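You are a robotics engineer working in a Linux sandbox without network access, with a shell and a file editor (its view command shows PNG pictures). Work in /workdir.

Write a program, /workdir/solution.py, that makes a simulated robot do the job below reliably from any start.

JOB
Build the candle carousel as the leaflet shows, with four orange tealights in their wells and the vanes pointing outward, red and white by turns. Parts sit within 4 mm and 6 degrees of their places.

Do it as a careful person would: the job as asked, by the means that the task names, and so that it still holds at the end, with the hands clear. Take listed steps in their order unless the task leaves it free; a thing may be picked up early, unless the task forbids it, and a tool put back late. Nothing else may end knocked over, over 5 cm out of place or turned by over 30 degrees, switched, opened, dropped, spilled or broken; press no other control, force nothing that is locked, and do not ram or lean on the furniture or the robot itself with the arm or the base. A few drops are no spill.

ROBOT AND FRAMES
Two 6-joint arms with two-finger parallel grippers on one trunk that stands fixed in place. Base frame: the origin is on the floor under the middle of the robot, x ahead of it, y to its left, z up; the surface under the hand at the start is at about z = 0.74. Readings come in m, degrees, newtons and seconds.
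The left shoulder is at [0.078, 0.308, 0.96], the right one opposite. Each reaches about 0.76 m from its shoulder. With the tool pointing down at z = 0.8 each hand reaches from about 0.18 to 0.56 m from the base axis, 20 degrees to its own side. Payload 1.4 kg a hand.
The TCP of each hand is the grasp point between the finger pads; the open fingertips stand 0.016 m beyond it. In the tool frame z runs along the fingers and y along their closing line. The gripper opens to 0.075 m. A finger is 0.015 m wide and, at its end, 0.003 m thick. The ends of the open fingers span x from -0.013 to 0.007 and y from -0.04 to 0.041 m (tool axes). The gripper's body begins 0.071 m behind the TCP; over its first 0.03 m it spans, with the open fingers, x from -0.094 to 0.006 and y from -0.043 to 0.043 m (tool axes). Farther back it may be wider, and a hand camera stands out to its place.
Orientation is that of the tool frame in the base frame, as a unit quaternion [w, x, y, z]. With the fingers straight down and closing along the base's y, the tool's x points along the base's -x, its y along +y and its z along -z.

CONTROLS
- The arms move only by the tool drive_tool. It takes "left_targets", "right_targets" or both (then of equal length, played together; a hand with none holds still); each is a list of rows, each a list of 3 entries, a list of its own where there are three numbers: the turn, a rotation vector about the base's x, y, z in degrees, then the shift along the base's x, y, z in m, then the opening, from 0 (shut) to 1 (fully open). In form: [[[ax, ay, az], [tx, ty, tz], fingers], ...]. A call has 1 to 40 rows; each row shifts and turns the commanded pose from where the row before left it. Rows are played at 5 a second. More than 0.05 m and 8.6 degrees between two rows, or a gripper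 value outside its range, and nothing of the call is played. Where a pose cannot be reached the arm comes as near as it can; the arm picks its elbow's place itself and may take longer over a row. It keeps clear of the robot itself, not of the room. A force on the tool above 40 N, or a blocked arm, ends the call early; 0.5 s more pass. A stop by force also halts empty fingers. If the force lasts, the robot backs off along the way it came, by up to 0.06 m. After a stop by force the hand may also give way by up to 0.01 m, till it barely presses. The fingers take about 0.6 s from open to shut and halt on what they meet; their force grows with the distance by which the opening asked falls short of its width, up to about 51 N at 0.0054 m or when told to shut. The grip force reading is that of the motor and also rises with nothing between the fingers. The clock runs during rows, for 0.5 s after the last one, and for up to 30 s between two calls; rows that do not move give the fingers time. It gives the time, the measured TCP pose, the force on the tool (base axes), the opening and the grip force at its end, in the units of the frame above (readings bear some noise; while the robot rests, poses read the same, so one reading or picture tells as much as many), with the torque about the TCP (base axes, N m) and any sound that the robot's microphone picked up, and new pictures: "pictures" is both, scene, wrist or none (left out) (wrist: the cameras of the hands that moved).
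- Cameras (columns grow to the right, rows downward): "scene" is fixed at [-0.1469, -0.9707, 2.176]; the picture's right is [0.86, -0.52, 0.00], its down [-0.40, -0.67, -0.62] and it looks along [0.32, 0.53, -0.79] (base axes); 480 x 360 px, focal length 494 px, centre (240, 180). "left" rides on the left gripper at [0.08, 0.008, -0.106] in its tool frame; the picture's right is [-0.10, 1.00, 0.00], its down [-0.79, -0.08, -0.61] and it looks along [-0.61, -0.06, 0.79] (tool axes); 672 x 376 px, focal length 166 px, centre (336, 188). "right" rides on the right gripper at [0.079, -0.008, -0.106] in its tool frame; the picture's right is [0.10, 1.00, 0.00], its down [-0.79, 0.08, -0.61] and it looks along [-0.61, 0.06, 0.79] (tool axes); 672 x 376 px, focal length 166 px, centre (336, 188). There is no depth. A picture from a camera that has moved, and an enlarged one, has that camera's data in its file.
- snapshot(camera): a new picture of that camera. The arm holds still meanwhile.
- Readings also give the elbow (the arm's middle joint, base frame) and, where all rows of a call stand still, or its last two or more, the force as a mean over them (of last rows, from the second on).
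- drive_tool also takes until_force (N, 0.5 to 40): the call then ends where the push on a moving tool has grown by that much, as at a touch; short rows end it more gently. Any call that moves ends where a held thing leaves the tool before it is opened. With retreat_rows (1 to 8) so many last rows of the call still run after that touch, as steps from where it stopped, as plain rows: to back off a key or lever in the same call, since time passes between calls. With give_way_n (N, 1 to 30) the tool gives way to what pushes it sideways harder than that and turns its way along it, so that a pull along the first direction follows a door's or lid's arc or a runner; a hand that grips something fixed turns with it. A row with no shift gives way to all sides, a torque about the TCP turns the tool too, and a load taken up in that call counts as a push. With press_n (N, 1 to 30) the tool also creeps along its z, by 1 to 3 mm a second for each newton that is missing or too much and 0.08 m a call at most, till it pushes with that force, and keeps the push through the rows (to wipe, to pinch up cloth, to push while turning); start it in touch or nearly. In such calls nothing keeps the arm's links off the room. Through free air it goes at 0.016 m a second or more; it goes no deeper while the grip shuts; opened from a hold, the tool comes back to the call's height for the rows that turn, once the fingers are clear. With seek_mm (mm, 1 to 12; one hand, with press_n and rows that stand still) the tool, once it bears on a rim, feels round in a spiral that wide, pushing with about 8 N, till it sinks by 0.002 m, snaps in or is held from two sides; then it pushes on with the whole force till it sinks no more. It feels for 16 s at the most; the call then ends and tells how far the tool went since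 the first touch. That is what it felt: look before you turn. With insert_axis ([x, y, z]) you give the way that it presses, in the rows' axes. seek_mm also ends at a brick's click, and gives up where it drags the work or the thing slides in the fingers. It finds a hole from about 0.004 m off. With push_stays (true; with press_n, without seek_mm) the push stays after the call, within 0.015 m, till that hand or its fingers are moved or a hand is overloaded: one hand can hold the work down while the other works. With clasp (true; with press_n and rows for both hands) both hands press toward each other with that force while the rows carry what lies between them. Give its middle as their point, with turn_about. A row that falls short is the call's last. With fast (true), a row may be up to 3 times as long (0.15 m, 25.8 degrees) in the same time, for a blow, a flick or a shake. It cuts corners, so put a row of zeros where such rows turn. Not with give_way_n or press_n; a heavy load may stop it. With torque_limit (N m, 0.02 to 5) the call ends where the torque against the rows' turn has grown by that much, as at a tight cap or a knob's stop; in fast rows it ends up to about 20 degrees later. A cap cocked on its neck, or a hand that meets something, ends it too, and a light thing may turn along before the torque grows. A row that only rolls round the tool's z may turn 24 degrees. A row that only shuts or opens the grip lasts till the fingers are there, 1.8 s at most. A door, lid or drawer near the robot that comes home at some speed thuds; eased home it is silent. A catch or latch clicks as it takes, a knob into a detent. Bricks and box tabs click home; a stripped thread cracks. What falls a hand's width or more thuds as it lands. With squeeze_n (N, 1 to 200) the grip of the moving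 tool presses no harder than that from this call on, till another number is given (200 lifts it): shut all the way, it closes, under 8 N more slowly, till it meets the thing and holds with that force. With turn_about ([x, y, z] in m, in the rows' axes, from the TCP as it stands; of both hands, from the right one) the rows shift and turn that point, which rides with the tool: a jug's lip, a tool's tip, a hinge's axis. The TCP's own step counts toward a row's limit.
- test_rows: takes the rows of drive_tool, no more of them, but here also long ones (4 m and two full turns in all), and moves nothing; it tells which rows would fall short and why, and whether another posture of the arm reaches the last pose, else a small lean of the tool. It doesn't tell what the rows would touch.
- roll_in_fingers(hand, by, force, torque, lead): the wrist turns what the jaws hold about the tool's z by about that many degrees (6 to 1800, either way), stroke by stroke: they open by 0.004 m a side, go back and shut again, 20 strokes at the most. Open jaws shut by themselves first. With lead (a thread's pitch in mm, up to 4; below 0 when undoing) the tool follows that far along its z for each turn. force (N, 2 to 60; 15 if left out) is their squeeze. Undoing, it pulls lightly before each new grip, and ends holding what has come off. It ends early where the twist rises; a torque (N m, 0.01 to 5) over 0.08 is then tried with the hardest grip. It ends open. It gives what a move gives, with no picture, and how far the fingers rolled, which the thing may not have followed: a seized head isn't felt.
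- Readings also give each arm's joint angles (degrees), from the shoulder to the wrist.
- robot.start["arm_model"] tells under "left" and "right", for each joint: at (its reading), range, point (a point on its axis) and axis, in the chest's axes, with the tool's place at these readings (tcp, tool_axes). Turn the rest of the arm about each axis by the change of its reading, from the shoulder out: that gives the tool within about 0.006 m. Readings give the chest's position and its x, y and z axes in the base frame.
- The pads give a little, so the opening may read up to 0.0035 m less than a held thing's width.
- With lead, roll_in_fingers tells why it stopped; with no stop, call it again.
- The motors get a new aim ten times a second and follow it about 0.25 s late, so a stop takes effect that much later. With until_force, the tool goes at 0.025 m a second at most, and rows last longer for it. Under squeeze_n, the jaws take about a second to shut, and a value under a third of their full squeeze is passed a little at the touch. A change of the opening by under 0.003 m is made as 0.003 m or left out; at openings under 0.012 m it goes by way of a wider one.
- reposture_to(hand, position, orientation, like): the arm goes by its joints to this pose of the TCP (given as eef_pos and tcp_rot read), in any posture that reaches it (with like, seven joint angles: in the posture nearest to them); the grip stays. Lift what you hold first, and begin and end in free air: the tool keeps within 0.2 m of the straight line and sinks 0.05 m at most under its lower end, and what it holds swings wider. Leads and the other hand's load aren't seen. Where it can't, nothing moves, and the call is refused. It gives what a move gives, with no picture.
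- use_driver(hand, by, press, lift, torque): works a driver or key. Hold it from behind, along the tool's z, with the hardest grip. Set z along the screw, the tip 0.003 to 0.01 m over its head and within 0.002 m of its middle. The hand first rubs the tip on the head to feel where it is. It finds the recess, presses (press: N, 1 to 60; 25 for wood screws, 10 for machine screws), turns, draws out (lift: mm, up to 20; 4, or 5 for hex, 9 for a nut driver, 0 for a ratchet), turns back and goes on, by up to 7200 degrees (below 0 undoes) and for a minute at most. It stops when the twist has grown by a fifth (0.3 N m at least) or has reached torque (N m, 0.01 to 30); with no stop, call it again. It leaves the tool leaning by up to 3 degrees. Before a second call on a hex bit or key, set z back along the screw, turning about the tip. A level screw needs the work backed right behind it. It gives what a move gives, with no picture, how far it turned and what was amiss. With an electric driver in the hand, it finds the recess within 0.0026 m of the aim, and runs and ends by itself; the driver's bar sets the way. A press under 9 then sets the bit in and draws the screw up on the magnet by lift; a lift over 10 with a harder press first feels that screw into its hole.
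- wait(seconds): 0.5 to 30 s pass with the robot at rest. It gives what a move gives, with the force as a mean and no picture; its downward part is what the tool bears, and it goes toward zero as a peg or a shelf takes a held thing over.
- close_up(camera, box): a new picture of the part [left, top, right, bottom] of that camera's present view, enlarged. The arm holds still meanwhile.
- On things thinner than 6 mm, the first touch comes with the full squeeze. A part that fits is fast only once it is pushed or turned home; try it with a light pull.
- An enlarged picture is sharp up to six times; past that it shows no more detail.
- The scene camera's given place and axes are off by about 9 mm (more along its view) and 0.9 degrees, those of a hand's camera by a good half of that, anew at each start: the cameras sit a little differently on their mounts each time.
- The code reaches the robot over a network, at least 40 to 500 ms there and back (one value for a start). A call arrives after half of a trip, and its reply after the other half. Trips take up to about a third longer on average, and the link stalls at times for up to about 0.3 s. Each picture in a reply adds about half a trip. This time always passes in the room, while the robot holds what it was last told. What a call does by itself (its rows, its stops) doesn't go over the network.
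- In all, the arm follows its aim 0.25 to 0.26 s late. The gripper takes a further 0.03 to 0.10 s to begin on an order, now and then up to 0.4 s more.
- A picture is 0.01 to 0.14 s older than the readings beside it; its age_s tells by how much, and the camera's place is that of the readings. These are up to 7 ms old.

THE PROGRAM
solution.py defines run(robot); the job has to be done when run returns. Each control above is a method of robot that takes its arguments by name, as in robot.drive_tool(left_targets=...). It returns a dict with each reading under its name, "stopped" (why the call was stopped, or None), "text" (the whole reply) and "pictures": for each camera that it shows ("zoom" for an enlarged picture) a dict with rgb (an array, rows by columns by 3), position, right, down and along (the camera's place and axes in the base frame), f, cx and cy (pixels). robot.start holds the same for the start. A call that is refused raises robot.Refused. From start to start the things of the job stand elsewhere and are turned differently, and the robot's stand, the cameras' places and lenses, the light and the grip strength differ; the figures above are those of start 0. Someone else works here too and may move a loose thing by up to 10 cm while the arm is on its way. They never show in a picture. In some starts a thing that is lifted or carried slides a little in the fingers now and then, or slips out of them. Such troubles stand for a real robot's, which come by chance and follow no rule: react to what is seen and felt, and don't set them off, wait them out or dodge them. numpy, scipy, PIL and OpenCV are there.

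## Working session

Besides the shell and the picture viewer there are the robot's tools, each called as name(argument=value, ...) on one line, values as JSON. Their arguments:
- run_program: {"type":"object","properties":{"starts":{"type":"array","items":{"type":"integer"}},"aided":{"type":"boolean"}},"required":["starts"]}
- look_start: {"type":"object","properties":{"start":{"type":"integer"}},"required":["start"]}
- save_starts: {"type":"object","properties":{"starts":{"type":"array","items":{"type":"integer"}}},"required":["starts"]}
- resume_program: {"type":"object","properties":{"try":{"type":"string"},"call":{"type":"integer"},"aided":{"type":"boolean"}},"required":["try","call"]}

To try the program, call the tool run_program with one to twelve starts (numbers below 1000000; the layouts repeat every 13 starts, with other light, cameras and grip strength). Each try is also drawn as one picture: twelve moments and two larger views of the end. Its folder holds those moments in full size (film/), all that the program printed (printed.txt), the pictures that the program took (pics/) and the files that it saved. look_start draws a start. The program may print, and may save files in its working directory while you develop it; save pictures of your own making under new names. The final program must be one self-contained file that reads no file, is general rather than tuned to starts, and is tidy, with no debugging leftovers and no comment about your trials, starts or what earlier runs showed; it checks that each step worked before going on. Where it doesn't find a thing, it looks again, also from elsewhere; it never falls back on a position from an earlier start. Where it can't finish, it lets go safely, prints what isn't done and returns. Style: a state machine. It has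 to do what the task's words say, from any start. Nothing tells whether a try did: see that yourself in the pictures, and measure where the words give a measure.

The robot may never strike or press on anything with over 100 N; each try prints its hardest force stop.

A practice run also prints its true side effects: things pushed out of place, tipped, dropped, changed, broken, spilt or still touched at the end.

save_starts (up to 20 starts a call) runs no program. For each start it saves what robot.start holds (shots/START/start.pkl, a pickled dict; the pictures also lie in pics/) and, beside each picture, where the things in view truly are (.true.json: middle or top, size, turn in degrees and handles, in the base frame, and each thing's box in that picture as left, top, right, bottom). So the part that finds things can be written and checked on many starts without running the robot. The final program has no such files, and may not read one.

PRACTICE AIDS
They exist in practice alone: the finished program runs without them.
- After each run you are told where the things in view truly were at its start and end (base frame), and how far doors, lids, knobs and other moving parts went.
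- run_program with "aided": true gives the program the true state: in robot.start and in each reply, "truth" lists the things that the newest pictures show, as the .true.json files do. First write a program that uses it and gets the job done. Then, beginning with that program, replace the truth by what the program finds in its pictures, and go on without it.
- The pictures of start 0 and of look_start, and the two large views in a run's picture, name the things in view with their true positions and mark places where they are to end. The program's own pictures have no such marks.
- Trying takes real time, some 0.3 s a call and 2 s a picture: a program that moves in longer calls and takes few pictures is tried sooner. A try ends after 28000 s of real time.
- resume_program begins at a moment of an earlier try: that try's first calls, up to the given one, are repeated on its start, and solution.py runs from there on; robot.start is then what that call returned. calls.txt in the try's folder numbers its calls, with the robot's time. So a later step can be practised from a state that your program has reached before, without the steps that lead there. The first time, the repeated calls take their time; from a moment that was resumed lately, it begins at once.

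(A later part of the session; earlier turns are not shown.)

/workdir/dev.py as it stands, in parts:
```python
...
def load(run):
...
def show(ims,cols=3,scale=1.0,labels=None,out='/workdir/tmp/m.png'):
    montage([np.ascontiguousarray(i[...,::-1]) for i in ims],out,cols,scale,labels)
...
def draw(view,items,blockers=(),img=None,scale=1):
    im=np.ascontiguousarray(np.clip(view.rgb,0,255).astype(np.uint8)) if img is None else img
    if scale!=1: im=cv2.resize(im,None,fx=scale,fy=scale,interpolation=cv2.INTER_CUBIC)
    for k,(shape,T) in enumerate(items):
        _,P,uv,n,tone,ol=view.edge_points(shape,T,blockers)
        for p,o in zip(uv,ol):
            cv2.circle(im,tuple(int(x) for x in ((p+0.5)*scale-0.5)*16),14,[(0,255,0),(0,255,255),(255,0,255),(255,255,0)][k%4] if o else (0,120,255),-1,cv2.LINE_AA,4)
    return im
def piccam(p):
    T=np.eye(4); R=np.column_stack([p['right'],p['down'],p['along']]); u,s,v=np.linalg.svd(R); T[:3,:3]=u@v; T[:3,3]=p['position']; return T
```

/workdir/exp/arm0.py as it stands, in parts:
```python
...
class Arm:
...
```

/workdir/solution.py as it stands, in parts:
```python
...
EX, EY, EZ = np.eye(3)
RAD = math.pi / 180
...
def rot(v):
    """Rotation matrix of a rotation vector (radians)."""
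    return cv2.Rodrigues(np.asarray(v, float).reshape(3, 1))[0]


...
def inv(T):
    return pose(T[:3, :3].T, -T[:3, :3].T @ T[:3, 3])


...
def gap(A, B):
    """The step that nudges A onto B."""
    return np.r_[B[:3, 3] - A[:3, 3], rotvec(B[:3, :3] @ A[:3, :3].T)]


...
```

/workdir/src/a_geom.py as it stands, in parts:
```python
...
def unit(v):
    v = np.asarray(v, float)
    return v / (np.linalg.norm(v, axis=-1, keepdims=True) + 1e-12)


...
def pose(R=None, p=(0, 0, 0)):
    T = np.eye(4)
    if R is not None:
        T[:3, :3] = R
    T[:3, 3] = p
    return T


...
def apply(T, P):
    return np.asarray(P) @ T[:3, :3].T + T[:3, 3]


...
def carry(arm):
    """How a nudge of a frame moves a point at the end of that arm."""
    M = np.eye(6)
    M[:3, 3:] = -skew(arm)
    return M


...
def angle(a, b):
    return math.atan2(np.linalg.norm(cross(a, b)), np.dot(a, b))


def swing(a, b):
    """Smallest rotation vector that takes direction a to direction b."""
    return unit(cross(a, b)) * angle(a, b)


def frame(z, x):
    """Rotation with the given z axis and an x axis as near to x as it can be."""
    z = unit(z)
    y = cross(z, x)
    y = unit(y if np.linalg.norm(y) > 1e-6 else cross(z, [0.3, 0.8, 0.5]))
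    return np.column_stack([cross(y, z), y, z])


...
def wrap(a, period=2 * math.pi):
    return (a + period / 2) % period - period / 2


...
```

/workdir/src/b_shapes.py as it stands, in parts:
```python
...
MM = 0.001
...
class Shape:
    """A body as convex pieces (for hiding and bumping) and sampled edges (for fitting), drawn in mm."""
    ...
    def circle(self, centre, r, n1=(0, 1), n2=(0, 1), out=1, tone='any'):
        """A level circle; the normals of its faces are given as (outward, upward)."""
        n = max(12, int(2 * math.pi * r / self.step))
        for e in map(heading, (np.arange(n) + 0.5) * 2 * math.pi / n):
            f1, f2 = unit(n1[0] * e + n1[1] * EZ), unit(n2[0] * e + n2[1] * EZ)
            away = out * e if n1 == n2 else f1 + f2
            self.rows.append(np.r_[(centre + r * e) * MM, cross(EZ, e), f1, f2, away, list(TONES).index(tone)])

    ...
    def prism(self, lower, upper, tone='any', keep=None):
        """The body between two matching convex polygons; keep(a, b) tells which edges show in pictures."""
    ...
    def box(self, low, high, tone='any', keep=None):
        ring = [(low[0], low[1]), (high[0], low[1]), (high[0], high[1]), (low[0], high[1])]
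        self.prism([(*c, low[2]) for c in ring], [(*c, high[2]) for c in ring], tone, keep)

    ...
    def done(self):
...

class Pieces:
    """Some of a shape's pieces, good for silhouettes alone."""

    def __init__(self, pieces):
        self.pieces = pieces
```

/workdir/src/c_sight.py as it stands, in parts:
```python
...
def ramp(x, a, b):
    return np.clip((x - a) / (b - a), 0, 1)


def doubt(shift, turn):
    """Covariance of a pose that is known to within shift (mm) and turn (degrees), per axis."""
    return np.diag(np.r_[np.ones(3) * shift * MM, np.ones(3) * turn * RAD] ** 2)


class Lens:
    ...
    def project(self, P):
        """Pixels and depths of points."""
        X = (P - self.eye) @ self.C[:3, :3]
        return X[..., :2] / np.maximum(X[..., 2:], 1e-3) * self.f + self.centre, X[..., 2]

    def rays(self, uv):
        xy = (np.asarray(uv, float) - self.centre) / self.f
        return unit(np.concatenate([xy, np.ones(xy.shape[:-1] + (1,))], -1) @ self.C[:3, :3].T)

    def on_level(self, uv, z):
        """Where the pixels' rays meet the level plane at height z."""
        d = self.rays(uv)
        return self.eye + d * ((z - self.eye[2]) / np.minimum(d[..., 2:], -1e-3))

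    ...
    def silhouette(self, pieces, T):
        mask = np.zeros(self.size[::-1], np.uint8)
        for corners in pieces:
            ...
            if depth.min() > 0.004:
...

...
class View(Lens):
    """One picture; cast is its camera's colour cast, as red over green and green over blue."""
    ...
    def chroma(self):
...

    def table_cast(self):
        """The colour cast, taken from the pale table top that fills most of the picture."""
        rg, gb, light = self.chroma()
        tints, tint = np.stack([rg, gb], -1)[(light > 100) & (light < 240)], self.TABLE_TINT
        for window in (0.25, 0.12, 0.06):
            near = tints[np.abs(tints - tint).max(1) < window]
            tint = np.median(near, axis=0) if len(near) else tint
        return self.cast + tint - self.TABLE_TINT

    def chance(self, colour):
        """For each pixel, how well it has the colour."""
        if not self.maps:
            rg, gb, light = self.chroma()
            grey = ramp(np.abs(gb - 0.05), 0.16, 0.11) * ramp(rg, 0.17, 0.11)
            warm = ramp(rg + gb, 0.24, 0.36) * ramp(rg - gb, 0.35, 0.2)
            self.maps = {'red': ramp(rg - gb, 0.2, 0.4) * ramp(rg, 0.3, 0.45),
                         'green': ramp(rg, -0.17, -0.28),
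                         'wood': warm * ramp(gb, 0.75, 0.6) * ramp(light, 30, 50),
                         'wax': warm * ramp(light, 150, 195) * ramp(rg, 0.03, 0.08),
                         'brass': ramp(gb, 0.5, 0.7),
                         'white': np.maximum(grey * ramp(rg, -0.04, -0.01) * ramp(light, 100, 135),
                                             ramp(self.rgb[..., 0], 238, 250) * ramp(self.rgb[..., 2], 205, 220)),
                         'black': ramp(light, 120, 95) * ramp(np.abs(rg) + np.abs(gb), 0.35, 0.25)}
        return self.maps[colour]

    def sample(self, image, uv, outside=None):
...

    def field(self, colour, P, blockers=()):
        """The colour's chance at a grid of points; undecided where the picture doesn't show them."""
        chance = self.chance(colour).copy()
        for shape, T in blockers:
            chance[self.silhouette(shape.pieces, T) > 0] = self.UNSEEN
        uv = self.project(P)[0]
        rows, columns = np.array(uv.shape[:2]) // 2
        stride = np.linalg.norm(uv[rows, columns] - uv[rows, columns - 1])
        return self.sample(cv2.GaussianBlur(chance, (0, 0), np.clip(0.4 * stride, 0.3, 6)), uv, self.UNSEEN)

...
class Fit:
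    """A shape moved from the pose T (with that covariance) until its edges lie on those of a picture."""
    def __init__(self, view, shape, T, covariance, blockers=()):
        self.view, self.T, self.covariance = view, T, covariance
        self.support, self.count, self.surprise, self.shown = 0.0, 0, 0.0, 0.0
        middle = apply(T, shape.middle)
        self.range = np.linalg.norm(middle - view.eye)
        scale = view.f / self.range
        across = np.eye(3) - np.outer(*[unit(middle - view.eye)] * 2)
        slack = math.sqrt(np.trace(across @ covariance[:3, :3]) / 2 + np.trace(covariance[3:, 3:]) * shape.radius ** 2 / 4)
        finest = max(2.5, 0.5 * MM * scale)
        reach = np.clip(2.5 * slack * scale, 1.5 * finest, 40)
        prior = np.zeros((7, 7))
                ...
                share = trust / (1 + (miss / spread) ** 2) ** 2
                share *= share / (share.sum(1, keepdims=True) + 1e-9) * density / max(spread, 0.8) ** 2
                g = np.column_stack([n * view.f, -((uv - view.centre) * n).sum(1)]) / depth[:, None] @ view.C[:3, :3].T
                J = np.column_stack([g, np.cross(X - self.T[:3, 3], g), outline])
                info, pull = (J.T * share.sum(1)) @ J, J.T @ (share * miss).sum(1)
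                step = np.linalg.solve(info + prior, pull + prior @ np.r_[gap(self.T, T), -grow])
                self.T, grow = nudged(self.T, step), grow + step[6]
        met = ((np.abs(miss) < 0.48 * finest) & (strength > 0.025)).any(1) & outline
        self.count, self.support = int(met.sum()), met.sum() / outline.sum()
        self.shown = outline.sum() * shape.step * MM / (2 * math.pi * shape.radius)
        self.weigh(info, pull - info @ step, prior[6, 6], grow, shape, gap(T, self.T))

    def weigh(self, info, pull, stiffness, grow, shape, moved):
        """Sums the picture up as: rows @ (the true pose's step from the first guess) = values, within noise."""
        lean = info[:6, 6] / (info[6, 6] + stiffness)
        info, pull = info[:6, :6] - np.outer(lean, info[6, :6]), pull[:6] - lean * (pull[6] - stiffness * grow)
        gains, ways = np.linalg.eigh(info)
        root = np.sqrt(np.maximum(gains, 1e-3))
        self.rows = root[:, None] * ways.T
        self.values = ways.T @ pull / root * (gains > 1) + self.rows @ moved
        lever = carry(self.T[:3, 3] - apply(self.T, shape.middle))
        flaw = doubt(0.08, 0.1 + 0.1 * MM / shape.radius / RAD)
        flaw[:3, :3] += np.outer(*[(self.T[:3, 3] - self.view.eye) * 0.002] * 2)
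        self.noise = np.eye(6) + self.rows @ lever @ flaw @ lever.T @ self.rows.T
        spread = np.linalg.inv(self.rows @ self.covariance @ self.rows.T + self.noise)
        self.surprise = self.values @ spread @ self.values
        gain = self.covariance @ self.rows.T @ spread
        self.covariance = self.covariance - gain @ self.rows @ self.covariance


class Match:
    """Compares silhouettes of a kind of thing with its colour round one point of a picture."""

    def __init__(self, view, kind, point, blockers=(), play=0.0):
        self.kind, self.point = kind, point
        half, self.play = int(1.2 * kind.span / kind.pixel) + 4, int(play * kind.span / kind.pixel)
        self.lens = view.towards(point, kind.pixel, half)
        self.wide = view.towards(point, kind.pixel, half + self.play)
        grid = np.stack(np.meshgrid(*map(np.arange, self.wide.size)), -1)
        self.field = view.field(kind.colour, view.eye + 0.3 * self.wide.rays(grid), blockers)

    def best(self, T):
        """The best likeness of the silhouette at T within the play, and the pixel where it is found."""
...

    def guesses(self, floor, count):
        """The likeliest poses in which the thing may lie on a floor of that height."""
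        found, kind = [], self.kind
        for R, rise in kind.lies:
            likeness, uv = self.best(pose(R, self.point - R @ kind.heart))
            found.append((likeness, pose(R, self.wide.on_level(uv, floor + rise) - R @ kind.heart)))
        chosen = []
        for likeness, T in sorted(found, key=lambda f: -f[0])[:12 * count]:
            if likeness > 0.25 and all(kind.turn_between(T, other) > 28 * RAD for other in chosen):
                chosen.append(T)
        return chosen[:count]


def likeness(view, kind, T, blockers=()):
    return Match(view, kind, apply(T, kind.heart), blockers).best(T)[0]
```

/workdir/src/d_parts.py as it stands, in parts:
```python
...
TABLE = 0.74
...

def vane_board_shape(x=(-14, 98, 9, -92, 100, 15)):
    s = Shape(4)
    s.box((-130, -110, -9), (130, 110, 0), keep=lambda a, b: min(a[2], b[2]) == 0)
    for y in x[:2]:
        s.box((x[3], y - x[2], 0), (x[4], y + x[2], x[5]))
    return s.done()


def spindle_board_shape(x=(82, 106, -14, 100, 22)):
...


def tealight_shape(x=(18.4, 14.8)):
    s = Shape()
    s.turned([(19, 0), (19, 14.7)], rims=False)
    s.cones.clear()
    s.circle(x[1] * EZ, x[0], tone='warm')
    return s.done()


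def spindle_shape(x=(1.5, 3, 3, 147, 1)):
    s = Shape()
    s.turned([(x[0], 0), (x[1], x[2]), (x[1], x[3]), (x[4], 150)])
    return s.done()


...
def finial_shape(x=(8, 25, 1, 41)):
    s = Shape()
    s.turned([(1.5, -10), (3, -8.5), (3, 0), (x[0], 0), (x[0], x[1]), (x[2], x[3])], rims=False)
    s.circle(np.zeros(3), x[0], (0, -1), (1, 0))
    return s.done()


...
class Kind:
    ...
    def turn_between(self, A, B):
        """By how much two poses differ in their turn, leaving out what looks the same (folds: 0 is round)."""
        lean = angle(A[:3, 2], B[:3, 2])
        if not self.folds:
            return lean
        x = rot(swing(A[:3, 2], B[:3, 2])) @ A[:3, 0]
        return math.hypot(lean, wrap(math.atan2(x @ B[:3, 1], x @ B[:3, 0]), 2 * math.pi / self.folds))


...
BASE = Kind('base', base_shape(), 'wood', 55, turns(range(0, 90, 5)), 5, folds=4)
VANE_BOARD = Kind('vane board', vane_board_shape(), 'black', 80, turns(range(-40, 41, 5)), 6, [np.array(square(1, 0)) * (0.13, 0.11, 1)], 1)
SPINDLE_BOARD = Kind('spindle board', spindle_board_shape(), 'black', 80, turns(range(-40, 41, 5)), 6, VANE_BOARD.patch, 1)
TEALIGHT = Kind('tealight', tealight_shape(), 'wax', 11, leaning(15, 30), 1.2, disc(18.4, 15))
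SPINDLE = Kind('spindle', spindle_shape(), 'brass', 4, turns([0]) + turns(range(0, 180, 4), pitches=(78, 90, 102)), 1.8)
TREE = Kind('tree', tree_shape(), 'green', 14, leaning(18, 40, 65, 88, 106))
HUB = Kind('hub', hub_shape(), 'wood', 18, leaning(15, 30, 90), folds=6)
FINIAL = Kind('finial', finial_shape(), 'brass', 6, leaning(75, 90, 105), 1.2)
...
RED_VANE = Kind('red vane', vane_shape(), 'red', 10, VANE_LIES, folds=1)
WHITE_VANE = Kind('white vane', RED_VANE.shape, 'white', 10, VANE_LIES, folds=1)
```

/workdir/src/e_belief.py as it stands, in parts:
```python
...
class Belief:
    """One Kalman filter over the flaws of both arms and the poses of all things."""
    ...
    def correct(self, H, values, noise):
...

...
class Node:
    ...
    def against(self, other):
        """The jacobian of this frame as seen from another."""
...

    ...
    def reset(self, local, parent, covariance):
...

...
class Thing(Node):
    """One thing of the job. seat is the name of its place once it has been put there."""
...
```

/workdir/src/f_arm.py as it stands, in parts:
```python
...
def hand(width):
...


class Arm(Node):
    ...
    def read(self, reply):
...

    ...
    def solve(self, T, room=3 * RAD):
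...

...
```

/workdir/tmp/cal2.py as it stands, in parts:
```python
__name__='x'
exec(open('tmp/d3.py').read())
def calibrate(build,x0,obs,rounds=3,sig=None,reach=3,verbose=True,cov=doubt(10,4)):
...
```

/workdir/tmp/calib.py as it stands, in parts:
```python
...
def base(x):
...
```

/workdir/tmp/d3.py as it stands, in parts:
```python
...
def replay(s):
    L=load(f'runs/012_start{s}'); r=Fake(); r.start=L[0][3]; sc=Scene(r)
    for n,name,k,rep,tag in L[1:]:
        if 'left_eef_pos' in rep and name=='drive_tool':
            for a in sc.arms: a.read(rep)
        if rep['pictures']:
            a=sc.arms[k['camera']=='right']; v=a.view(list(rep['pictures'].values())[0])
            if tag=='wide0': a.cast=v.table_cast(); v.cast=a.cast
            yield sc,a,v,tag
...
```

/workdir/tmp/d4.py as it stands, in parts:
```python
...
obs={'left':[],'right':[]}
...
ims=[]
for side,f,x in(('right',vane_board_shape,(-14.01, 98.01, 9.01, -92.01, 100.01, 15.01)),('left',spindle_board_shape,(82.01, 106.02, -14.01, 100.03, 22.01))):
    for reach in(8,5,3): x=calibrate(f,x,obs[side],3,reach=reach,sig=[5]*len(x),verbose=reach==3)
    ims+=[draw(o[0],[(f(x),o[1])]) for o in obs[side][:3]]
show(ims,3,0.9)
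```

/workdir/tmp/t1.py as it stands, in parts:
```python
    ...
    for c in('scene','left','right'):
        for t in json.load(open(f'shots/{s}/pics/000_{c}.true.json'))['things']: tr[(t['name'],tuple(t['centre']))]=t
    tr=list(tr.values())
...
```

```bash
cd /workdir && python3 - <<'E'
s=open('tmp/d4.py').read()
s=s.replace("(-14.01, 98.01, 9.01, -92.01, 100.01, 15.01)","(-14.01, 98.01, 10.01, -89.01, 97.01, 15.01)").replace("sig=[5]*len(x)","sig=[3]*(len(x)-1)+[0.01]").replace("for reach in(8,5,3)","for reach in(5,4,3)").replace("(82.01, 106.02, -14.01, 100.03, 22.01)","(81.01, 109.02, -18.01, 100.03, 22.01)")
s=s.replace("ims+=[draw(o[0],[(f(x),o[1])]) for o in obs[side][:3]]","ims+=[draw(o[0],[(f(x),o[1])])[40:,120:560] for o in obs[side][:2]]").replace("show(ims,3,0.9)","show(ims,4,1.1)")
open('tmp/d4.py','w').write(s)
E
./py tmp/d4.py
```

```text
0.75 0.68 0.75 0.6 0.73 0.65 0.73 0.6 0.76 0.67 0.76 0.64 0.77 0.48 0.75 0.68 0.77 0.65 0.76 0.62 0.72 0.61 0.79 0.67 [-13.85  98.47  10.42 -92.33 103.6   15.01] 
 sd [0.09 0.1  0.05 0.18 0.22 0.01] rms 0.342
[ 80.88 109.76 -20.46 100.75  22.01] 
 sd [0.21 0.21 0.16 0.17 0.01] rms 0.327
```

View /workdir/tmp/m.png

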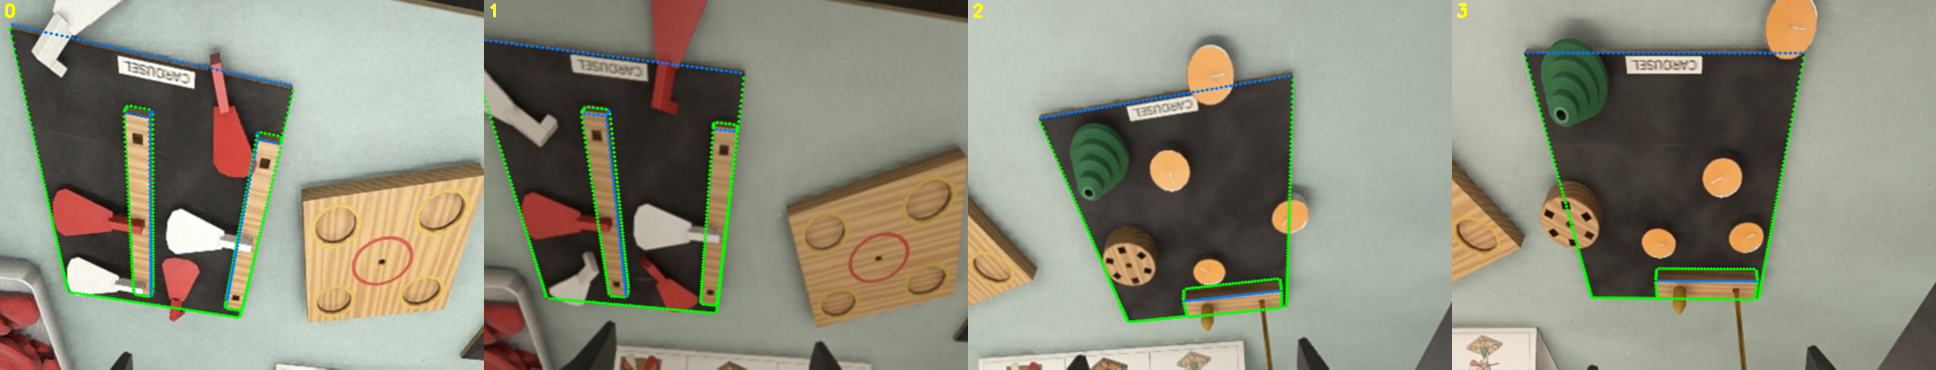

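```bash
cd /workdir && python3 - <<'E'
s=open('/workdir/src/d_parts.py').read()
a=s.index("def vane_board_shape"); b=s.index("def tealight_shape")
s=s[:a]+'''def board_shape(*racks):
    s = Shape(4)
    s.box((-130, -110, -9), (130, 110, 0), keep=lambda a, b: min(a[2], b[2]) == 0)
    for x0, x1, y0, y1, height in racks:
        s.box((x0, y0, 0), (x1, y1, height))
    return s.done()


'''+s[b:]
s=s.replace("vane_board_shape(),","board_shape((-93, 103, -24, -4, 15), (-93, 103, 88, 108, 15)),").replace("spindle_board_shape(),","board_shape((80.5, 109, -20.5, 101, 22)),")
s=s.replace('''        lean = angle(A[:3, 2], B[:3, 2])
        if not self.folds:
            return lean
        x = rot(swing(A[:3, 2], B[:3, 2])) @ A[:3, 0]
        return math.hypot(lean, wrap(math.atan2(x @ B[:3, 1], x @ B[:3, 0]), 2 * math.pi / self.folds))
''','''        return np.linalg.norm(gap(self.nearest(A, B), B)[3:])

    def nearest(self, T, other):
        """Of the poses that look the same as T, the one that is turned most like the other."""
        M = T[:3, :3].T @ other[:3, :3]
        spin = math.atan2(M[1, 0] - M[0, 1], M[0, 0] + M[1, 1])
        return T @ pose(rot(EZ * (spin - (wrap(spin, 2 * math.pi / self.folds) if self.folds else 0))))
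''')
open('/workdir/src/d_parts.py','w').write(s)

s=open('/workdir/src/c_sight.py').read()
s=s.replace('''        spread = np.linalg.inv(self.rows @ self.covariance @ self.rows.T + self.noise)
        self.surprise = self.values @ spread @ self.values
        gain = self.covariance @ self.rows.T @ spread
''','''        gain = self.covariance @ self.rows.T @ np.linalg.inv(self.rows @ self.covariance @ self.rows.T + self.noise)
''').replace("self.support, self.count, self.surprise, self.shown = 0.0, 0, 0.0, 0.0","self.support, self.shown = 0.0, 0.0").replace("self.count, self.support = int(met.sum()), met.sum() / outline.sum()","self.support = met.sum() / outline.sum()")
s=s.replace('''"""Sums the picture up as: rows @ (the true pose's step from the first guess) = values, within noise."""''','''"""Sums the picture up as: rows @ (the step from T to the true pose) = values, within noise."""''').replace(" * (gains > 1) + self.rows @ moved"," * (gains > 1)").replace(", grow, shape, gap(T, self.T))",", grow, shape)").replace("grow, shape, moved):","grow, shape):")
open('/workdir/src/c_sight.py','w').write(s)
E
cat > src/g_scene.py <<'E'


# ---------------------------------------------------------------- the scene

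INVENTORY = [BASE, VANE_BOARD, SPINDLE_BOARD, HUB, TREE, FINIAL, SPINDLE] + [TEALIGHT] * 4 + [RED_VANE, WHITE_VANE] * 3
BOARDS = (VANE_BOARD, SPINDLE_BOARD)
FLAT = (BASE,) + BOARDS
GRID = 0.003
WORK_AREA = np.stack(np.meshgrid(np.arange(0.1, 0.8, GRID), np.arange(-0.62, 0.66, GRID), TABLE + 0.02), -1)[:, :, 0]


class Scene:
    """Both arms and all things, kept up to date from the hand cameras."""

    def __init__(self, robot):
        self.belief = Belief()
        self.arms = [Arm(robot, side, self.belief) for side in ('left', 'right')]
        self.things = [Thing(self.belief, kind) for kind in INVENTORY]
        self.base = self.things[0]

    def of_kind(self, *kinds):
        return [t for t in self.things if t.kind in kinds]

    def other(self, arm):
        return self.arms[arm is self.arms[0]]

    def blockers(self, skip=None):
        found = [(t.shape, t.T) for t in self.things if t.known and t is not skip]
        return found + [(hand(arm.width), arm.T) for arm in self.arms if arm is not skip]

    def masks(self, kind, skip=None):
        """What has to be left out of a picture before the kind's colour is judged."""
        alike = ('wax', 'wood') if kind.colour in ('wax', 'wood') else (kind.colour,)
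        masks = [(hand(arm.width).pieces, arm.T) for arm in self.arms]
        for t in self.things:
            if t.known and t is not skip and (t.kind.colour in alike or kind in BOARDS):
                masks.append((t.shape.pieces, t.T))
            elif t.known and t.kind in BOARDS and 'wood' in alike:
                masks.append((t.shape.pieces[1:], t.T))
        return masks

    def weigh(self, arm, node, fit):
        """Corrects the belief by a fit, unless the two are too far apart for both to be right."""
        step, H = gap(node.T, fit.T), fit.rows @ node.against(arm.camera)
        values, turn = fit.values + fit.rows @ step, np.linalg.norm(step[3:])
        bend = doubt(turn * (0.1 * turn + 0.5 * np.linalg.norm(step[:3])) / MM, 0.3 * turn ** 2 / RAD)
        noise = fit.noise + fit.rows @ bend @ fit.rows.T
        fit.surprise = values @ np.linalg.solve(H @ self.belief.P @ H.T + noise, values)
        if fit.surprise > 45:
            return False
        self.belief.correct(H, values, noise * max(1.0, fit.surprise / 12))
        fit.view.C = arm.camera.T
        return True

    def measure(self, arm, view, node, shape, least=0.55):
        """Fits the shape where the node is thought to be; tells whether the picture bears that out."""
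        view.C, H = arm.camera.T, node.against(arm.camera)
        fit = Fit(view, shape, node.T, H @ self.belief.P @ H.T * 1.5 + doubt(0.2, 0.2), self.blockers(node))
        return fit.support >= least and fit.shown > 0.12 and self.weigh(arm, node, fit)

    def seeds(self, view, kind):
        """Places where the picture has a spot of the kind's colour and size that nothing known explains."""
        field = ramp(view.field(kind.colour, WORK_AREA, self.masks(kind)), 0.35, 0.9)
        size = kind.blob / GRID
        spots = cv2.GaussianBlur(field, (0, 0), size) - cv2.GaussianBlur(field, (0, 0), 2.2 * size)
        peaks = (spots == ndimage.maximum_filter(spots, int(kind.span / GRID))) & (spots > 0.12)
        return WORK_AREA[peaks][np.argsort(-spots[peaks])]

    def first_doubt(self, kind, view, T):
        """How well a silhouette tells the pose: well across the line of sight, poorly along it."""
        if kind in FLAT:
            return doubt(12, 5)
        ray = unit(apply(T, kind.heart) - view.eye)
        covariance = doubt(2, 11)
        covariance[:3, :3] += np.outer(ray, ray) * (0.008 / min(ray[2], -0.4)) ** 2
        lever = carry(T[:3, 3] - apply(T, kind.heart))
        return lever @ covariance @ lever.T

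    def guesses(self, view, thing, point):
        kind, floor = thing.kind, TABLE + (0 if thing.kind in FLAT else 0.006)
        if self.base.known and kind not in FLAT:
            top = view.on_level(view.project(point)[0], self.base.T[2, 3])
            floor = top[2] if np.abs(apply(inv(self.base.T), top)).max() < 0.075 else floor
        match = Match(view, kind, point, self.masks(kind, thing), 1.3 if kind in FLAT else 0.6)
        return match.guesses(floor, 8 if kind.folds == 1 else 4)

    def judge(self, thing, T, views):
        """Refines a guess in each of the pictures in turn; gives how well they bear it out, and the result."""
        kind, marks = thing.kind, []
        covariance, blockers, masks = self.first_doubt(kind, views[0], T), self.blockers(thing), self.masks(kind, thing)
        for view in views:
            fit = Fit(view, kind.shape, T, covariance, blockers)
            marks.append(math.sqrt(fit.support * max(likeness(view, kind, fit.T, masks), 0)))
            T, covariance = fit.T, fit.covariance + doubt(1.5, 1.5)
        return np.mean(marks), T

    def adopt(self, arm, view, thing, T):
        """Takes the thing to be where a search of the picture has found it."""
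        T = thing.kind.nearest(T, thing.T)
        seen = inv(view.C) @ T
        if thing.kind in FLAT:
            level = pose(frame(EZ, T[:3, 0]), [*T[:2, 3], TABLE - thing.shape.corners[:, 2].min()])
            thing.reset(level, None, doubt([40, 40, 0.1 if thing is self.base else 1], [0.03, 0.03, 10]))
        else:
            thing.reset(T, None, 2 * self.first_doubt(thing.kind, view, T))
        thing.known = True
        self.weigh_again(arm, view, thing, seen)

    def weigh_again(self, arm, view, thing, seen):
        """Weighs a pose in the camera's frame that may be far from the belief, in two goes."""
        for _ in range(2):
            fit = Fit(view, thing.shape, view.C @ seen, doubt(2, 2), self.blockers(thing))
            if not fit.support or not self.weigh(arm, thing, fit):
                return False
        return True

    def find(self, arm, view, thing, points):
        """Searches the picture round the points for the thing; points that lead nowhere are used up."""
        while points:
            point = points.pop(0)
            marks = [self.judge(thing, T, [view]) for T in self.guesses(view, thing, point)]
            mark, T = max(marks, key=lambda m: m[0], default=(0, None))
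            note('find', thing.kind.name, point, mark)
            if mark > (0.55 if thing.kind in BOARDS else 0.66):
                self.adopt(arm, view, thing, T)
                thing.views = [view]
                return True
        return False

    def scan(self, arm, view, kinds=INVENTORY):
        """Looks in the picture for the things that are missing."""
        for kind in dict.fromkeys(kinds):
            missing = [t for t in self.of_kind(kind) if not t.known]
            points = list(self.seeds(view, kind)[:len(missing) + 3]) if missing else []
            for thing in missing:
                if self.find(arm, view, thing, points):
                    points = [p for p in points if np.linalg.norm(p - thing.middle) > 0.6 * kind.span]
E
python3 - <<'E'
s=open('/workdir/src/b_shapes.py').read()
s=s[:s.index("\n\nclass Pieces")]
open('/workdir/src/b_shapes.py','w').write(s)
s=open('/workdir/src/c_sight.py').read()
s=s.replace('''    def field(self, colour, P, blockers=()):''','''    def field(self, colour, P, masks):''').replace('''        for shape, T in blockers:
            chance[self.silhouette(shape.pieces, T) > 0]''','''        for pieces, T in masks:
            chance[self.silhouette(pieces, T) > 0]''').replace("def __init__(self, view, kind, point, blockers=(), play=0.0):","def __init__(self, view, kind, point, masks, play=0.0):").replace("self.wide.rays(grid), blockers)","self.wide.rays(grid), masks)").replace("def likeness(view, kind, T, blockers=()):\n    return Match(view, kind, apply(T, kind.heart), blockers)","def likeness(view, kind, T, masks):\n    return Match(view, kind, apply(T, kind.heart), masks)")
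open('/workdir/src/c_sight.py','w').write(s)
E
cat > tmp/d5.py <<'E'
__name__='x'
exec(open('tmp/d3.py').read())
import json
NOTES=[]
def note(*a): NOTES.append(a)
def truth(s):
    tr={}
    for c in('scene','left','right'):
        for t in json.load(open(f'shots/{s}/pics/000_{c}.true.json'))['things']: tr[(t['name'],tuple(t['centre']))]=t
    return list(tr.values())
ims=[]
for s in map(int,sys.argv[1:]):
    t0=time.time(); NOTES.clear(); keep=[]
    for sc,a,v,tag in replay(s):
        if tag=='wide0': continue
        if sc.base.known and not sc.measure(a,v,sc.base,sc.base.shape) and tag=='mid0':
            m,T=max((sc.judge(sc.base,T,[v]) for T in sc.guesses(v,sc.base,sc.base.middle)),key=lambda m:m[0])
            print('  refind base',round(m,2),sc.weigh_again(a,v,sc.base,inv(v.C)@BASE.nearest(T,sc.base.T)))
        if tag in('mid0','tile'):
            sc.scan(a,v,[BASE,SPINDLE_BOARD,HUB,TREE,FINIAL,SPINDLE,TEALIGHT] if a.side=='left' else [BASE,VANE_BOARD,RED_VANE,WHITE_VANE])
        if tag=='mid0': keep.append(v)
    print(s,'t',round(time.time()-t0,1),'missing',[t.kind.name for t in sc.things if not t.known],' '.join(f"{n[1][:3]}{n[3]:.2f}" for n in NOTES))
    for v in keep: ims.append(draw(v,[(t.shape,t.T) for t in sc.things if t.known and t.kind not in FLAT]))
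show(ims,3,0.95)
E
./py tmp/d5.py 0 1 2 3 4 5 7 8 9 10 11 12
```

```text
0 t 8.3 missing ['white vane'] bas0.87 spi0.29 spi0.78 hub0.94 tre0.74 fin0.84 spi0.00 spi0.00 spi0.57 tea0.95 tea0.94 tea0.94 tea0.92 spi0.00 spi0.00 spi0.00 spi0.75 van0.70 red0.91 red0.92 red0.90 whi0.86 whi0.75 whi0.00 whi0.00
1 t 5.7 missing ['white vane', 'white vane', 'white vane'] bas0.88 spi0.34 spi0.80 hub0.93 tre0.72 fin0.88 spi0.00 spi0.00 spi0.61 spi0.00 tea0.95 tea0.94 tea0.94 tea0.93 spi0.00 spi0.00 spi0.00 spi0.00 spi0.74 van0.64 red0.92 red0.84 red0.87
2 t 6.2 missing ['white vane', 'white vane', 'white vane'] bas0.89 spi0.78 hub0.92 tre0.84 fin0.85 spi0.00 spi0.00 spi0.00 spi0.00 tea0.95 tea0.93 tea0.95 tea0.91 spi0.00 spi0.00 spi0.00 spi0.00 spi0.71 van0.71 red0.90 red0.94 red0.93 whi0.00
3 t 7.5 missing ['white vane', 'white vane', 'white vane'] bas0.85 spi0.76 hub0.93 tre0.89 fin0.68 spi0.00 spi0.00 spi0.55 spi0.00 tea0.95 tea0.90 tea0.90 tea0.93 spi0.00 spi0.00 spi0.00 spi0.77 van0.36 van0.61 red0.91 red0.63 red0.63 red0.85 red0.90 whi0.00
4 t 8.9 missing [] bas0.93 spi0.83 hub0.91 tre0.95 fin0.88 spi0.00 spi0.00 spi0.00 spi0.00 tea0.95 tea0.94 tea0.94 tea0.89 spi0.00 spi0.00 spi0.00 spi0.00 spi0.80 van0.28 van0.67 red0.88 red0.66 red0.87 whi0.88 whi0.88 whi0.52 whi0.87
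5 t 10.9 missing ['white vane', 'white vane', 'white vane'] bas0.90 spi0.81 hub0.92 tre0.89 fin0.83 spi0.00 spi0.00 spi0.00 spi0.00 tea0.95 tea0.89 tea0.94 tea0.86 spi0.00 spi0.00 spi0.00 spi0.00 spi0.00 spi0.69 van0.70 red0.93 red0.91 red0.88 whi0.63 whi0.49 whi0.57 whi0.37 whi0.51 whi0.00 whi0.64
7 t 8.6 missing ['spindle', 'white vane', 'white vane'] bas0.87 spi0.82 hub0.92 tre0.87 fin0.85 spi0.00 spi0.00 spi0.00 spi0.00 tea0.87 tea0.94 tea0.84 tea0.78 spi0.00 spi0.00 spi0.00 spi0.00 spi0.00 van0.30 van0.46 red0.71 red0.91 red0.87 van0.00 van0.69 whi0.74 whi0.33 whi0.00 whi0.45
8 t 7.9 missing ['white vane', 'white vane', 'white vane'] bas0.93 spi0.80 hub0.91 tre0.79 fin0.88 spi0.00 spi0.00 spi0.00 spi0.61 tea0.93 tea0.91 tea0.91 tea0.92 spi0.00 spi0.00 spi0.00 spi0.00 spi0.00 spi0.76 van0.29 van0.70 red0.81 red0.90 red0.61 red0.90 whi0.29 whi0.00
9 t 8.6 missing ['white vane', 'white vane'] bas0.85 spi0.81 hub0.91 tre0.89 fin0.87 spi0.00 spi0.00 spi0.00 spi0.00 tea0.95 tea0.89 tea0.92 tea0.92 spi0.00 spi0.00 spi0.00 spi0.00 spi0.00 spi0.71 van0.68 red0.86 red0.92 red0.91 whi0.87 whi0.32 whi0.00 whi0.00
10 t 14.6 missing ['tree', 'red vane'] bas0.92 spi0.79 hub0.92 fin0.87 spi0.00 spi0.00 spi0.00 spi0.00 tea0.93 tea0.92 tea0.87 tea0.83 spi0.00 spi0.00 spi0.00 spi0.00 spi0.00 spi0.65 spi0.70 van0.67 red0.82 red0.91 red0.61 red0.51 red0.57 red0.56 whi0.87 whi0.90 whi0.91 red0.00 red0.59 red0.51 red0.61 red0.57
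11 t 5.6 missing ['spindle', 'white vane', 'white vane', 'white vane'] bas0.91 spi0.76 hub0.90 tre0.75 fin0.81 spi0.00 spi0.00 spi0.00 tea0.94 tea0.95 tea0.93 tea0.91 spi0.00 spi0.00 spi0.00 spi0.00 van0.64 red0.91 red0.80 red0.89 whi0.00
12 t 9.3 missing ['white vane', 'white vane'] bas0.81 spi0.28 spi0.79 hub0.91 tre0.88 fin0.86 spi0.00 spi0.33 spi0.00 tea0.91 tea0.94 tea0.92 tea0.84 spi0.59 spi0.70 van0.67 red0.83 red0.92 red0.89 whi0.67 whi0.48 whi0.00 whi0.50 whi0.46 whi0.48
```

```bash
cd /workdir && cat > tmp/d6.py <<'E'
__name__='x'
exec(open('tmp/d3.py').read())
ims=[]
for s in (1,3,11):
    for sc,a,v,tag in replay(s):
        if tag=='mid0':
            print(a.cast,v.table_cast())
            if a.side=='right': ims.append((v.chance('white')[...,None]*np.ones(3)*255).astype(np.uint8))
        if tag=='tile' and a.side=='left': last=v
    c=last.chance('brass'); x=int(np.median(np.nonzero(c[200:]>0.5)[1])); x=min(max(x-100,0),672-336)
    im=np.hstack([last.rgb[:,x:x+336],c[:,x:x+336,None]*np.ones(3)*255]).astype(np.uint8); ims.append(im)
show([ims[i] for i in(0,2,4,1,3,5)],3,0.8)
E
./py tmp/d6.py
```

```text
[0.1203 0.0133] [0.0375 0.0278]
[0.1259 0.0249] [0.0343 0.0413]
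[ 0.069  -0.0258] [-0.0172 -0.0133]
[ 0.0674 -0.0053] [-0.0207  0.0103]
[ 0.0943 -0.0333] [-0.006  -0.0245]
[ 0.0847 -0.0303] [-0.0119 -0.0198]
```

View /workdir/tmp/m.png

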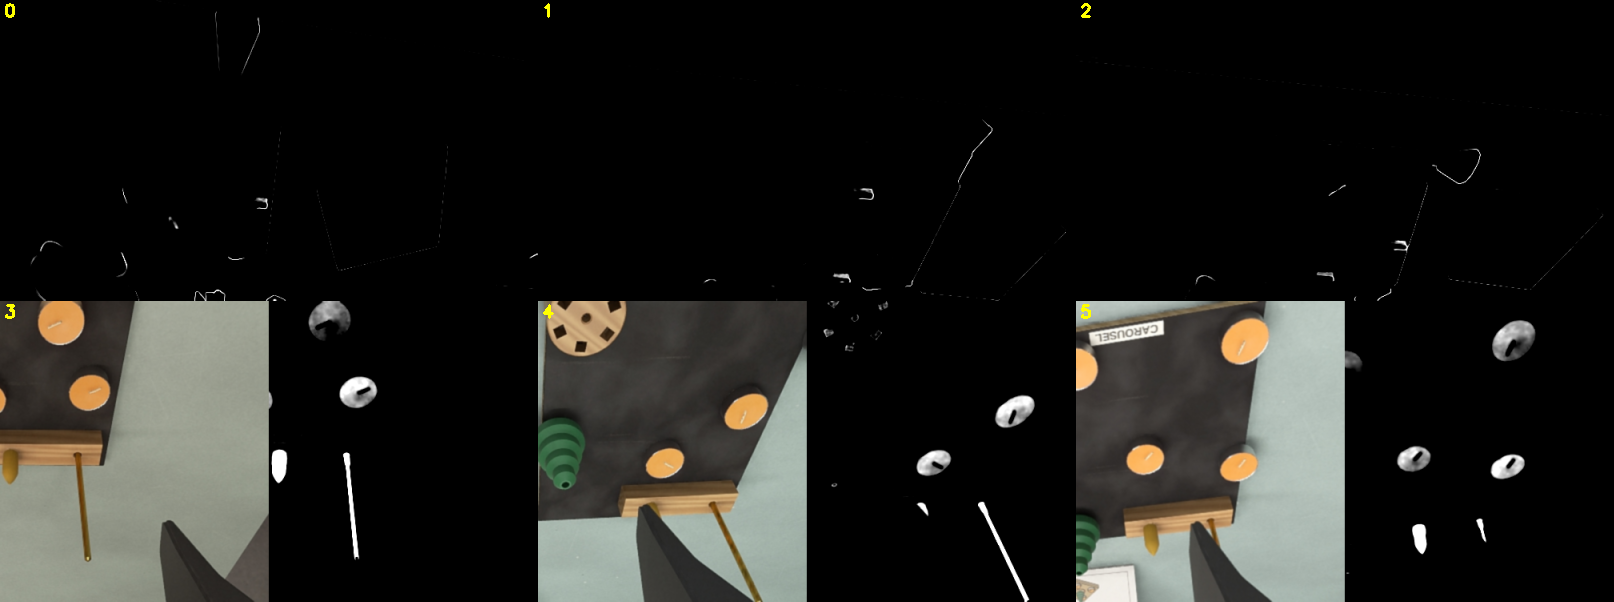

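```bash
cd /workdir && python3 - <<'E'
s=open('/workdir/src/c_sight.py').read()
a=s.index("    def table_cast"); b=s.index("    def chance")
s=s[:a]+'''    def table_cast(self, P):
        """The colour cast, taken from a grid of points most of which lie on the pale table top."""
        rg, gb, light = (self.sample(x, self.project(P)[0], 0) for x in self.chroma())
        tints, tint = np.stack([rg, gb], -1)[(light > 100) & (light < 245)], self.TABLE_TINT
        for window in (0.25, 0.12, 0.06):
            near = tints[np.abs(tints - tint).max(1) < window]
            tint = np.median(near, axis=0) if len(near) else tint
        return self.cast + tint - self.TABLE_TINT

'''+s[b:]
s=s.replace("int(1.2 * kind.span / kind.pixel) + 4","int(1.3 * kind.span / kind.pixel) + 4")
s=s.replace("likeness, uv = self.best(pose(R, self.point - R @ kind.heart))","likeness, uv = self.best(pose(R, self.lens.on_level(self.lens.centre, floor + rise) - R @ kind.heart))").replace("self.kind, self.point = kind, point","self.kind = kind")
open('/workdir/src/c_sight.py','w').write(s)
s=open('/workdir/src/g_scene.py').read()
s=s.replace("HUB, TREE, FINIAL, SPINDLE] + [TEALIGHT] * 4 +","HUB, TREE] + [TEALIGHT] * 4 + [FINIAL, SPINDLE] +")
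s=s.replace("alike = ('wax', 'wood') if kind.colour in ('wax', 'wood') else (kind.colour,)","alike = WARM if kind.colour in WARM else (kind.colour,)").replace("GRID = 0.003","WARM = ('wood', 'wax', 'brass')\nGRID = 0.003")
s=s.replace("elif t.known and t.kind in BOARDS and 'wood' in alike:","elif t.known and t.kind in BOARDS and kind.colour in WARM[:2]:")
open('/workdir/src/g_scene.py','w').write(s)
s=open('/workdir/src/d_parts.py').read()
s=s.replace("(x[1], x[3]), (x[4], 150)])","(x[1], x[3]), (x[4], 150)], 'yellow', rims=False)").replace("(x[2], x[3])], rims=False)","(x[2], x[3])], 'yellow', rims=False)").replace("s.circle(np.zeros(3), x[0], (0, -1), (1, 0))","s.circle(np.zeros(3), x[0], (0, -1), (1, 0), tone='yellow')")
s=s.replace("    return s.done()\n\n\ndef tree_shape","    s.circle(150 * EZ, x[4], (1, 0.5), (0, 1), tone='any')\n    s.circle(np.zeros(3), x[0], (0, -1), (1, -0.5), tone='any')\n    return s.done()\n\n\ndef tree_shape")
open('/workdir/src/d_parts.py','w').write(s)
s=open('/workdir/tmp/d3.py').read()
s=s.replace("a.cast=v.table_cast(); v.cast=a.cast","a.cast=v.table_cast(WORK_AREA[130:300,80:170]); v.cast=a.cast")
open('/workdir/tmp/d3.py','w').write(s)
s=open('/workdir/tmp/d5.py').read()
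s=s.replace("HUB,TREE,FINIAL,SPINDLE,TEALIGHT","HUB,TREE,TEALIGHT,FINIAL,SPINDLE").replace("for n in NOTES))","for n in NOTES if n[1][:3] in('whi','fin') or n[1]=='spindle' or n[3]<0.7))").replace("show(ims,3,0.95)","show([ims[i] for i in (3,5,7,12,13,14,15,18,19)],3,0.95)")
open('/workdir/tmp/d5.py','w').write(s)
E
./py tmp/d5.py 0 1 2 3 4 5 7 8 9 10 11 12
```

```text
0 t 7.8 missing [] spi0.33 fin0.83 spi0.57 spi0.74 van0.69 whi0.86 whi0.65 whi0.92 whi0.90
1 t 7.5 missing [] spi0.31 fin0.88 spi0.62 spi0.62 spi0.74 van0.63 whi0.86 whi0.89 whi0.91
2 t 6.9 missing [] fin0.85 spi0.00 spi0.69 whi0.89 whi0.91 whi0.88
3 t 9.0 missing ['finial'] fin0.28 spi0.55 spi0.00 fin0.25 fin0.36 fin0.00 fin0.31 spi0.73 van0.37 van0.60 red0.63 red0.66 whi0.90 whi0.93 whi0.61 whi0.90
4 t 8.5 missing [] fin0.89 spi0.69 van0.31 van0.68 red0.66 red0.58 whi0.87 whi0.88 whi0.88
5 t 7.5 missing [] fin0.84 spi0.00 spi0.66 van0.69 whi0.90 whi0.59 whi0.68 whi0.91
7 t 9.7 missing ['spindle'] fin0.85 spi0.00 spi0.00 van0.36 van0.63 red0.52 red0.00 red0.60 whi0.93 whi0.89 whi0.54 whi0.88
8 t 7.5 missing [] fin0.89 spi0.69 van0.28 van0.69 red0.60 whi0.92 whi0.90 whi0.89
9 t 7.7 missing [] fin0.87 spi0.00 spi0.69 van0.67 whi0.95 whi0.52 whi0.91 whi0.90
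10 t 13.3 missing ['tree', 'red vane'] fin0.87 spi0.00 spi0.67 van0.67 red0.61 red0.52 red0.57 red0.58 whi0.87 whi0.89 whi0.90 red0.00 red0.60 red0.51 red0.61 red0.53
11 t 7.5 missing ['spindle'] fin0.81 van0.63 whi0.87 whi0.89 whi0.57 whi0.88
12 t 7.8 missing [] spi0.32 fin0.86 spi0.00 spi0.72 van0.66 whi0.91 whi0.65 whi0.91 whi0.88
```

```bash
cd /workdir && cat > tmp/d7.py <<'E'
__name__='x'
exec(open('tmp/d3.py').read())
def note(*a): pass
ims=[]; out={}
for s in (0,3,8,10):
    vs=[]
    for sc,a,v,tag in replay(s):
        if tag.startswith('wide'): vs.append((a,v,tag)); 
        if tag=='wide0': continue
        if sc.base.known and not sc.measure(a,v,sc.base,sc.base.shape) and tag=='mid0':
            m,T=max((sc.judge(sc.base,T,[v]) for T in sc.guesses(v,sc.base,sc.base.middle)),key=lambda m:m[0])
            sc.weigh_again(a,v,sc.base,inv(v.C)@BASE.nearest(T,sc.base.T))
        if tag=='mid0': sc.scan(a,v,[BASE])
    print(s,sc.base.T[:3,3])
    for a,v,tag in vs[2:]:
        im=np.clip(v.rgb,0,255).astype(np.uint8).copy()
        for x in (0.65,0.7,0.75):
            for y in np.arange(-0.4,0.41,0.01):
                uv=v.project(np.array([x,y,0.74]))[0]; cv2.circle(im,tuple(int(c) for c in uv.round()),1 if abs(y*10-round(y*10))<0.01 else 0,(255,0,255) if x==0.7 else (0,0,255),-1)
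        ims.append(cv2.resize(im[60:330,130:540],None,fx=1.15,fy=1.15,interpolation=cv2.INTER_CUBIC))
show(ims,4,1)
E
./py tmp/d7.py
```

```text
0 [ 0.4809 -0.0831  0.766 ]
3 [0.5395 0.0834 0.766 ]
8 [0.4515 0.1086 0.766 ]
10 [0.4376 0.0713 0.766 ]
```

View /workdir/tmp/m.png

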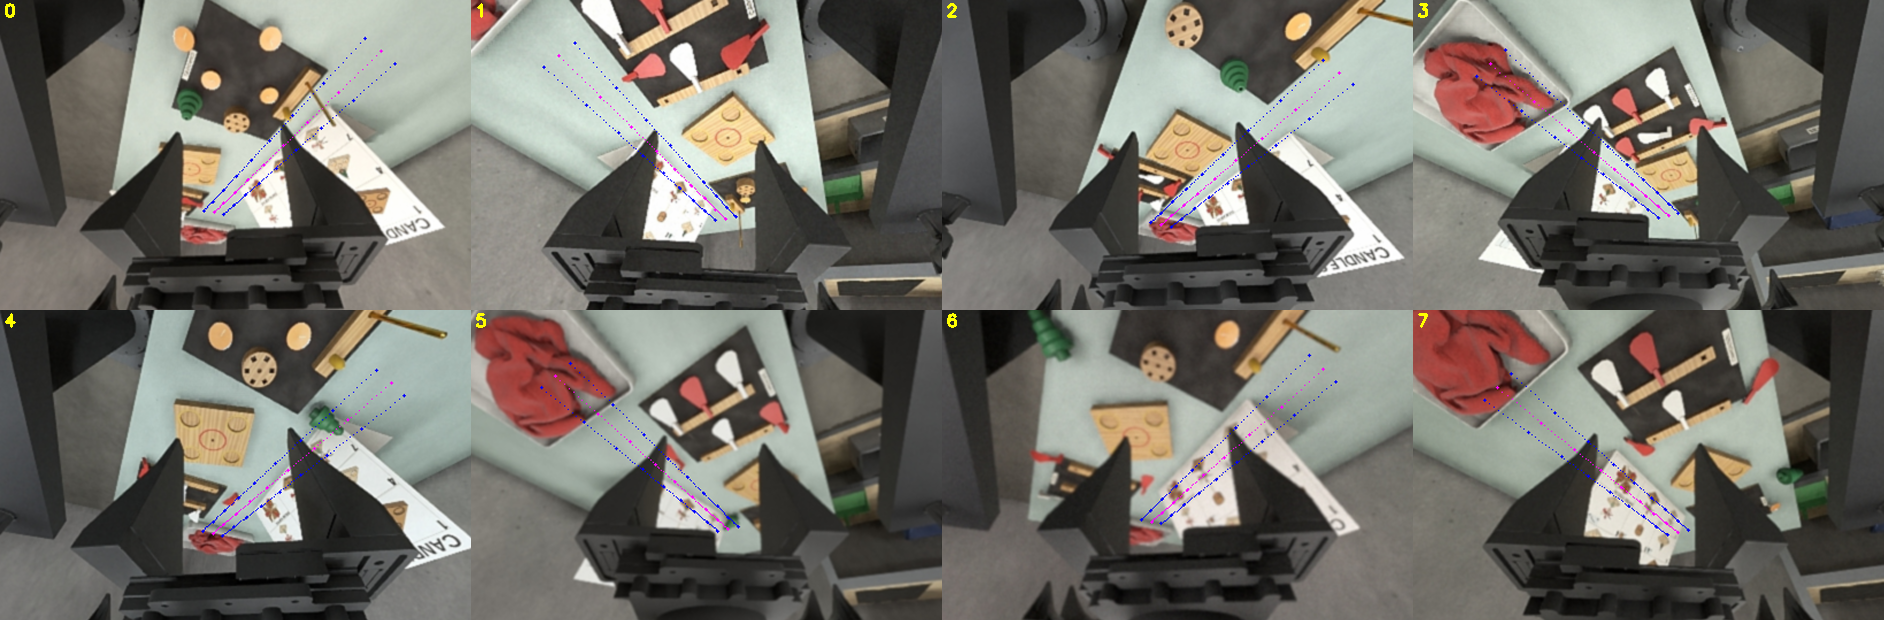

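```bash
cd /workdir && cat > tmp/d8.py <<'E'
__name__='x'
exec(open('tmp/cal2.py').read())
import json
from scipy.optimize import minimize
def leaf(x):
    w,h,t,z0=x; s=Shape(5); u=np.array([math.sin(t*RAD),0,math.cos(t*RAD)])
    q=[np.array([0,-w,z0]),np.array([0,w,z0]),np.array([0,w,z0])+h*u,np.array([0,-w,z0])+h*u]
    s.prism(q,[p+[1,0,0] for p in q]); return s.done()
ims=[]
for s in range(13):
    st=pickle.load(open(f'shots/{s}/start.pkl','rb')); p=st['pictures']['scene']; v=View(p,piccam(p))
    b=[t for t in json.load(open(f'shots/{s}/pics/000_scene.true.json'))['things'] if 'base' in t['name']][0]['centre']
    v.cast=v.table_cast(WORK_AREA[130:300,80:170]); c=v.chance('white')
    m=ndimage.binary_closing(c>0.5,iterations=1); m=ndimage.binary_fill_holes(m); m=ndimage.binary_opening(m,iterations=2); lb,k=ndimage.label(m)
    uv=v.project(np.array([b[0]+0.27,b[1],0.9]))[0].astype(int); i=lb[uv[1],uv[0]]
    if not i: continue
    m=(lb==i); pts=cv2.convexHull(np.argwhere(m)[:,::-1].astype(np.int32)); q=cv2.approxPolyDP(pts,6,True)[:,0]
    if len(q)!=4: print(s,len(q)); continue
    from scipy.optimize import least_squares
    def cor(x):
        px,py,yaw,w,h,t=x; u=np.array([math.sin(t),0,math.cos(t)]); Q=np.array([[0,-w,0],[0,w,0],[0,w,0]+h*u,[0,-w,0]+h*u]); return v.project(apply(pose(rot(EZ*yaw),[px,py,0.74]),Q))[0]
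    x0=[b[0]+0.2,b[1],0,0.17,0.4,0.4]; q=q[[np.argmin(np.linalg.norm(q-c,axis=1)) for c in cor(x0)]]
    r=least_squares(lambda x:(cor(x)-q).ravel(),x0); x=r.x
    print(s,(x[:2]-b[:2]).round(3),round(x[2]/RAD,1),x[3:5].round(3),round(x[5]/RAD,1),round(r.cost,1))
E
./py tmp/d8.py
```

```text
0 6
1 5
2 5
3 5
4 [0.215 0.044] 2.0 [0.212 0.279] 35.6 22.4
5 [0.24 0.04] -2.6 [0.219 0.296] 32.4 0.7
6 5
7 5
8 5
10 6
11 5
12 6
```

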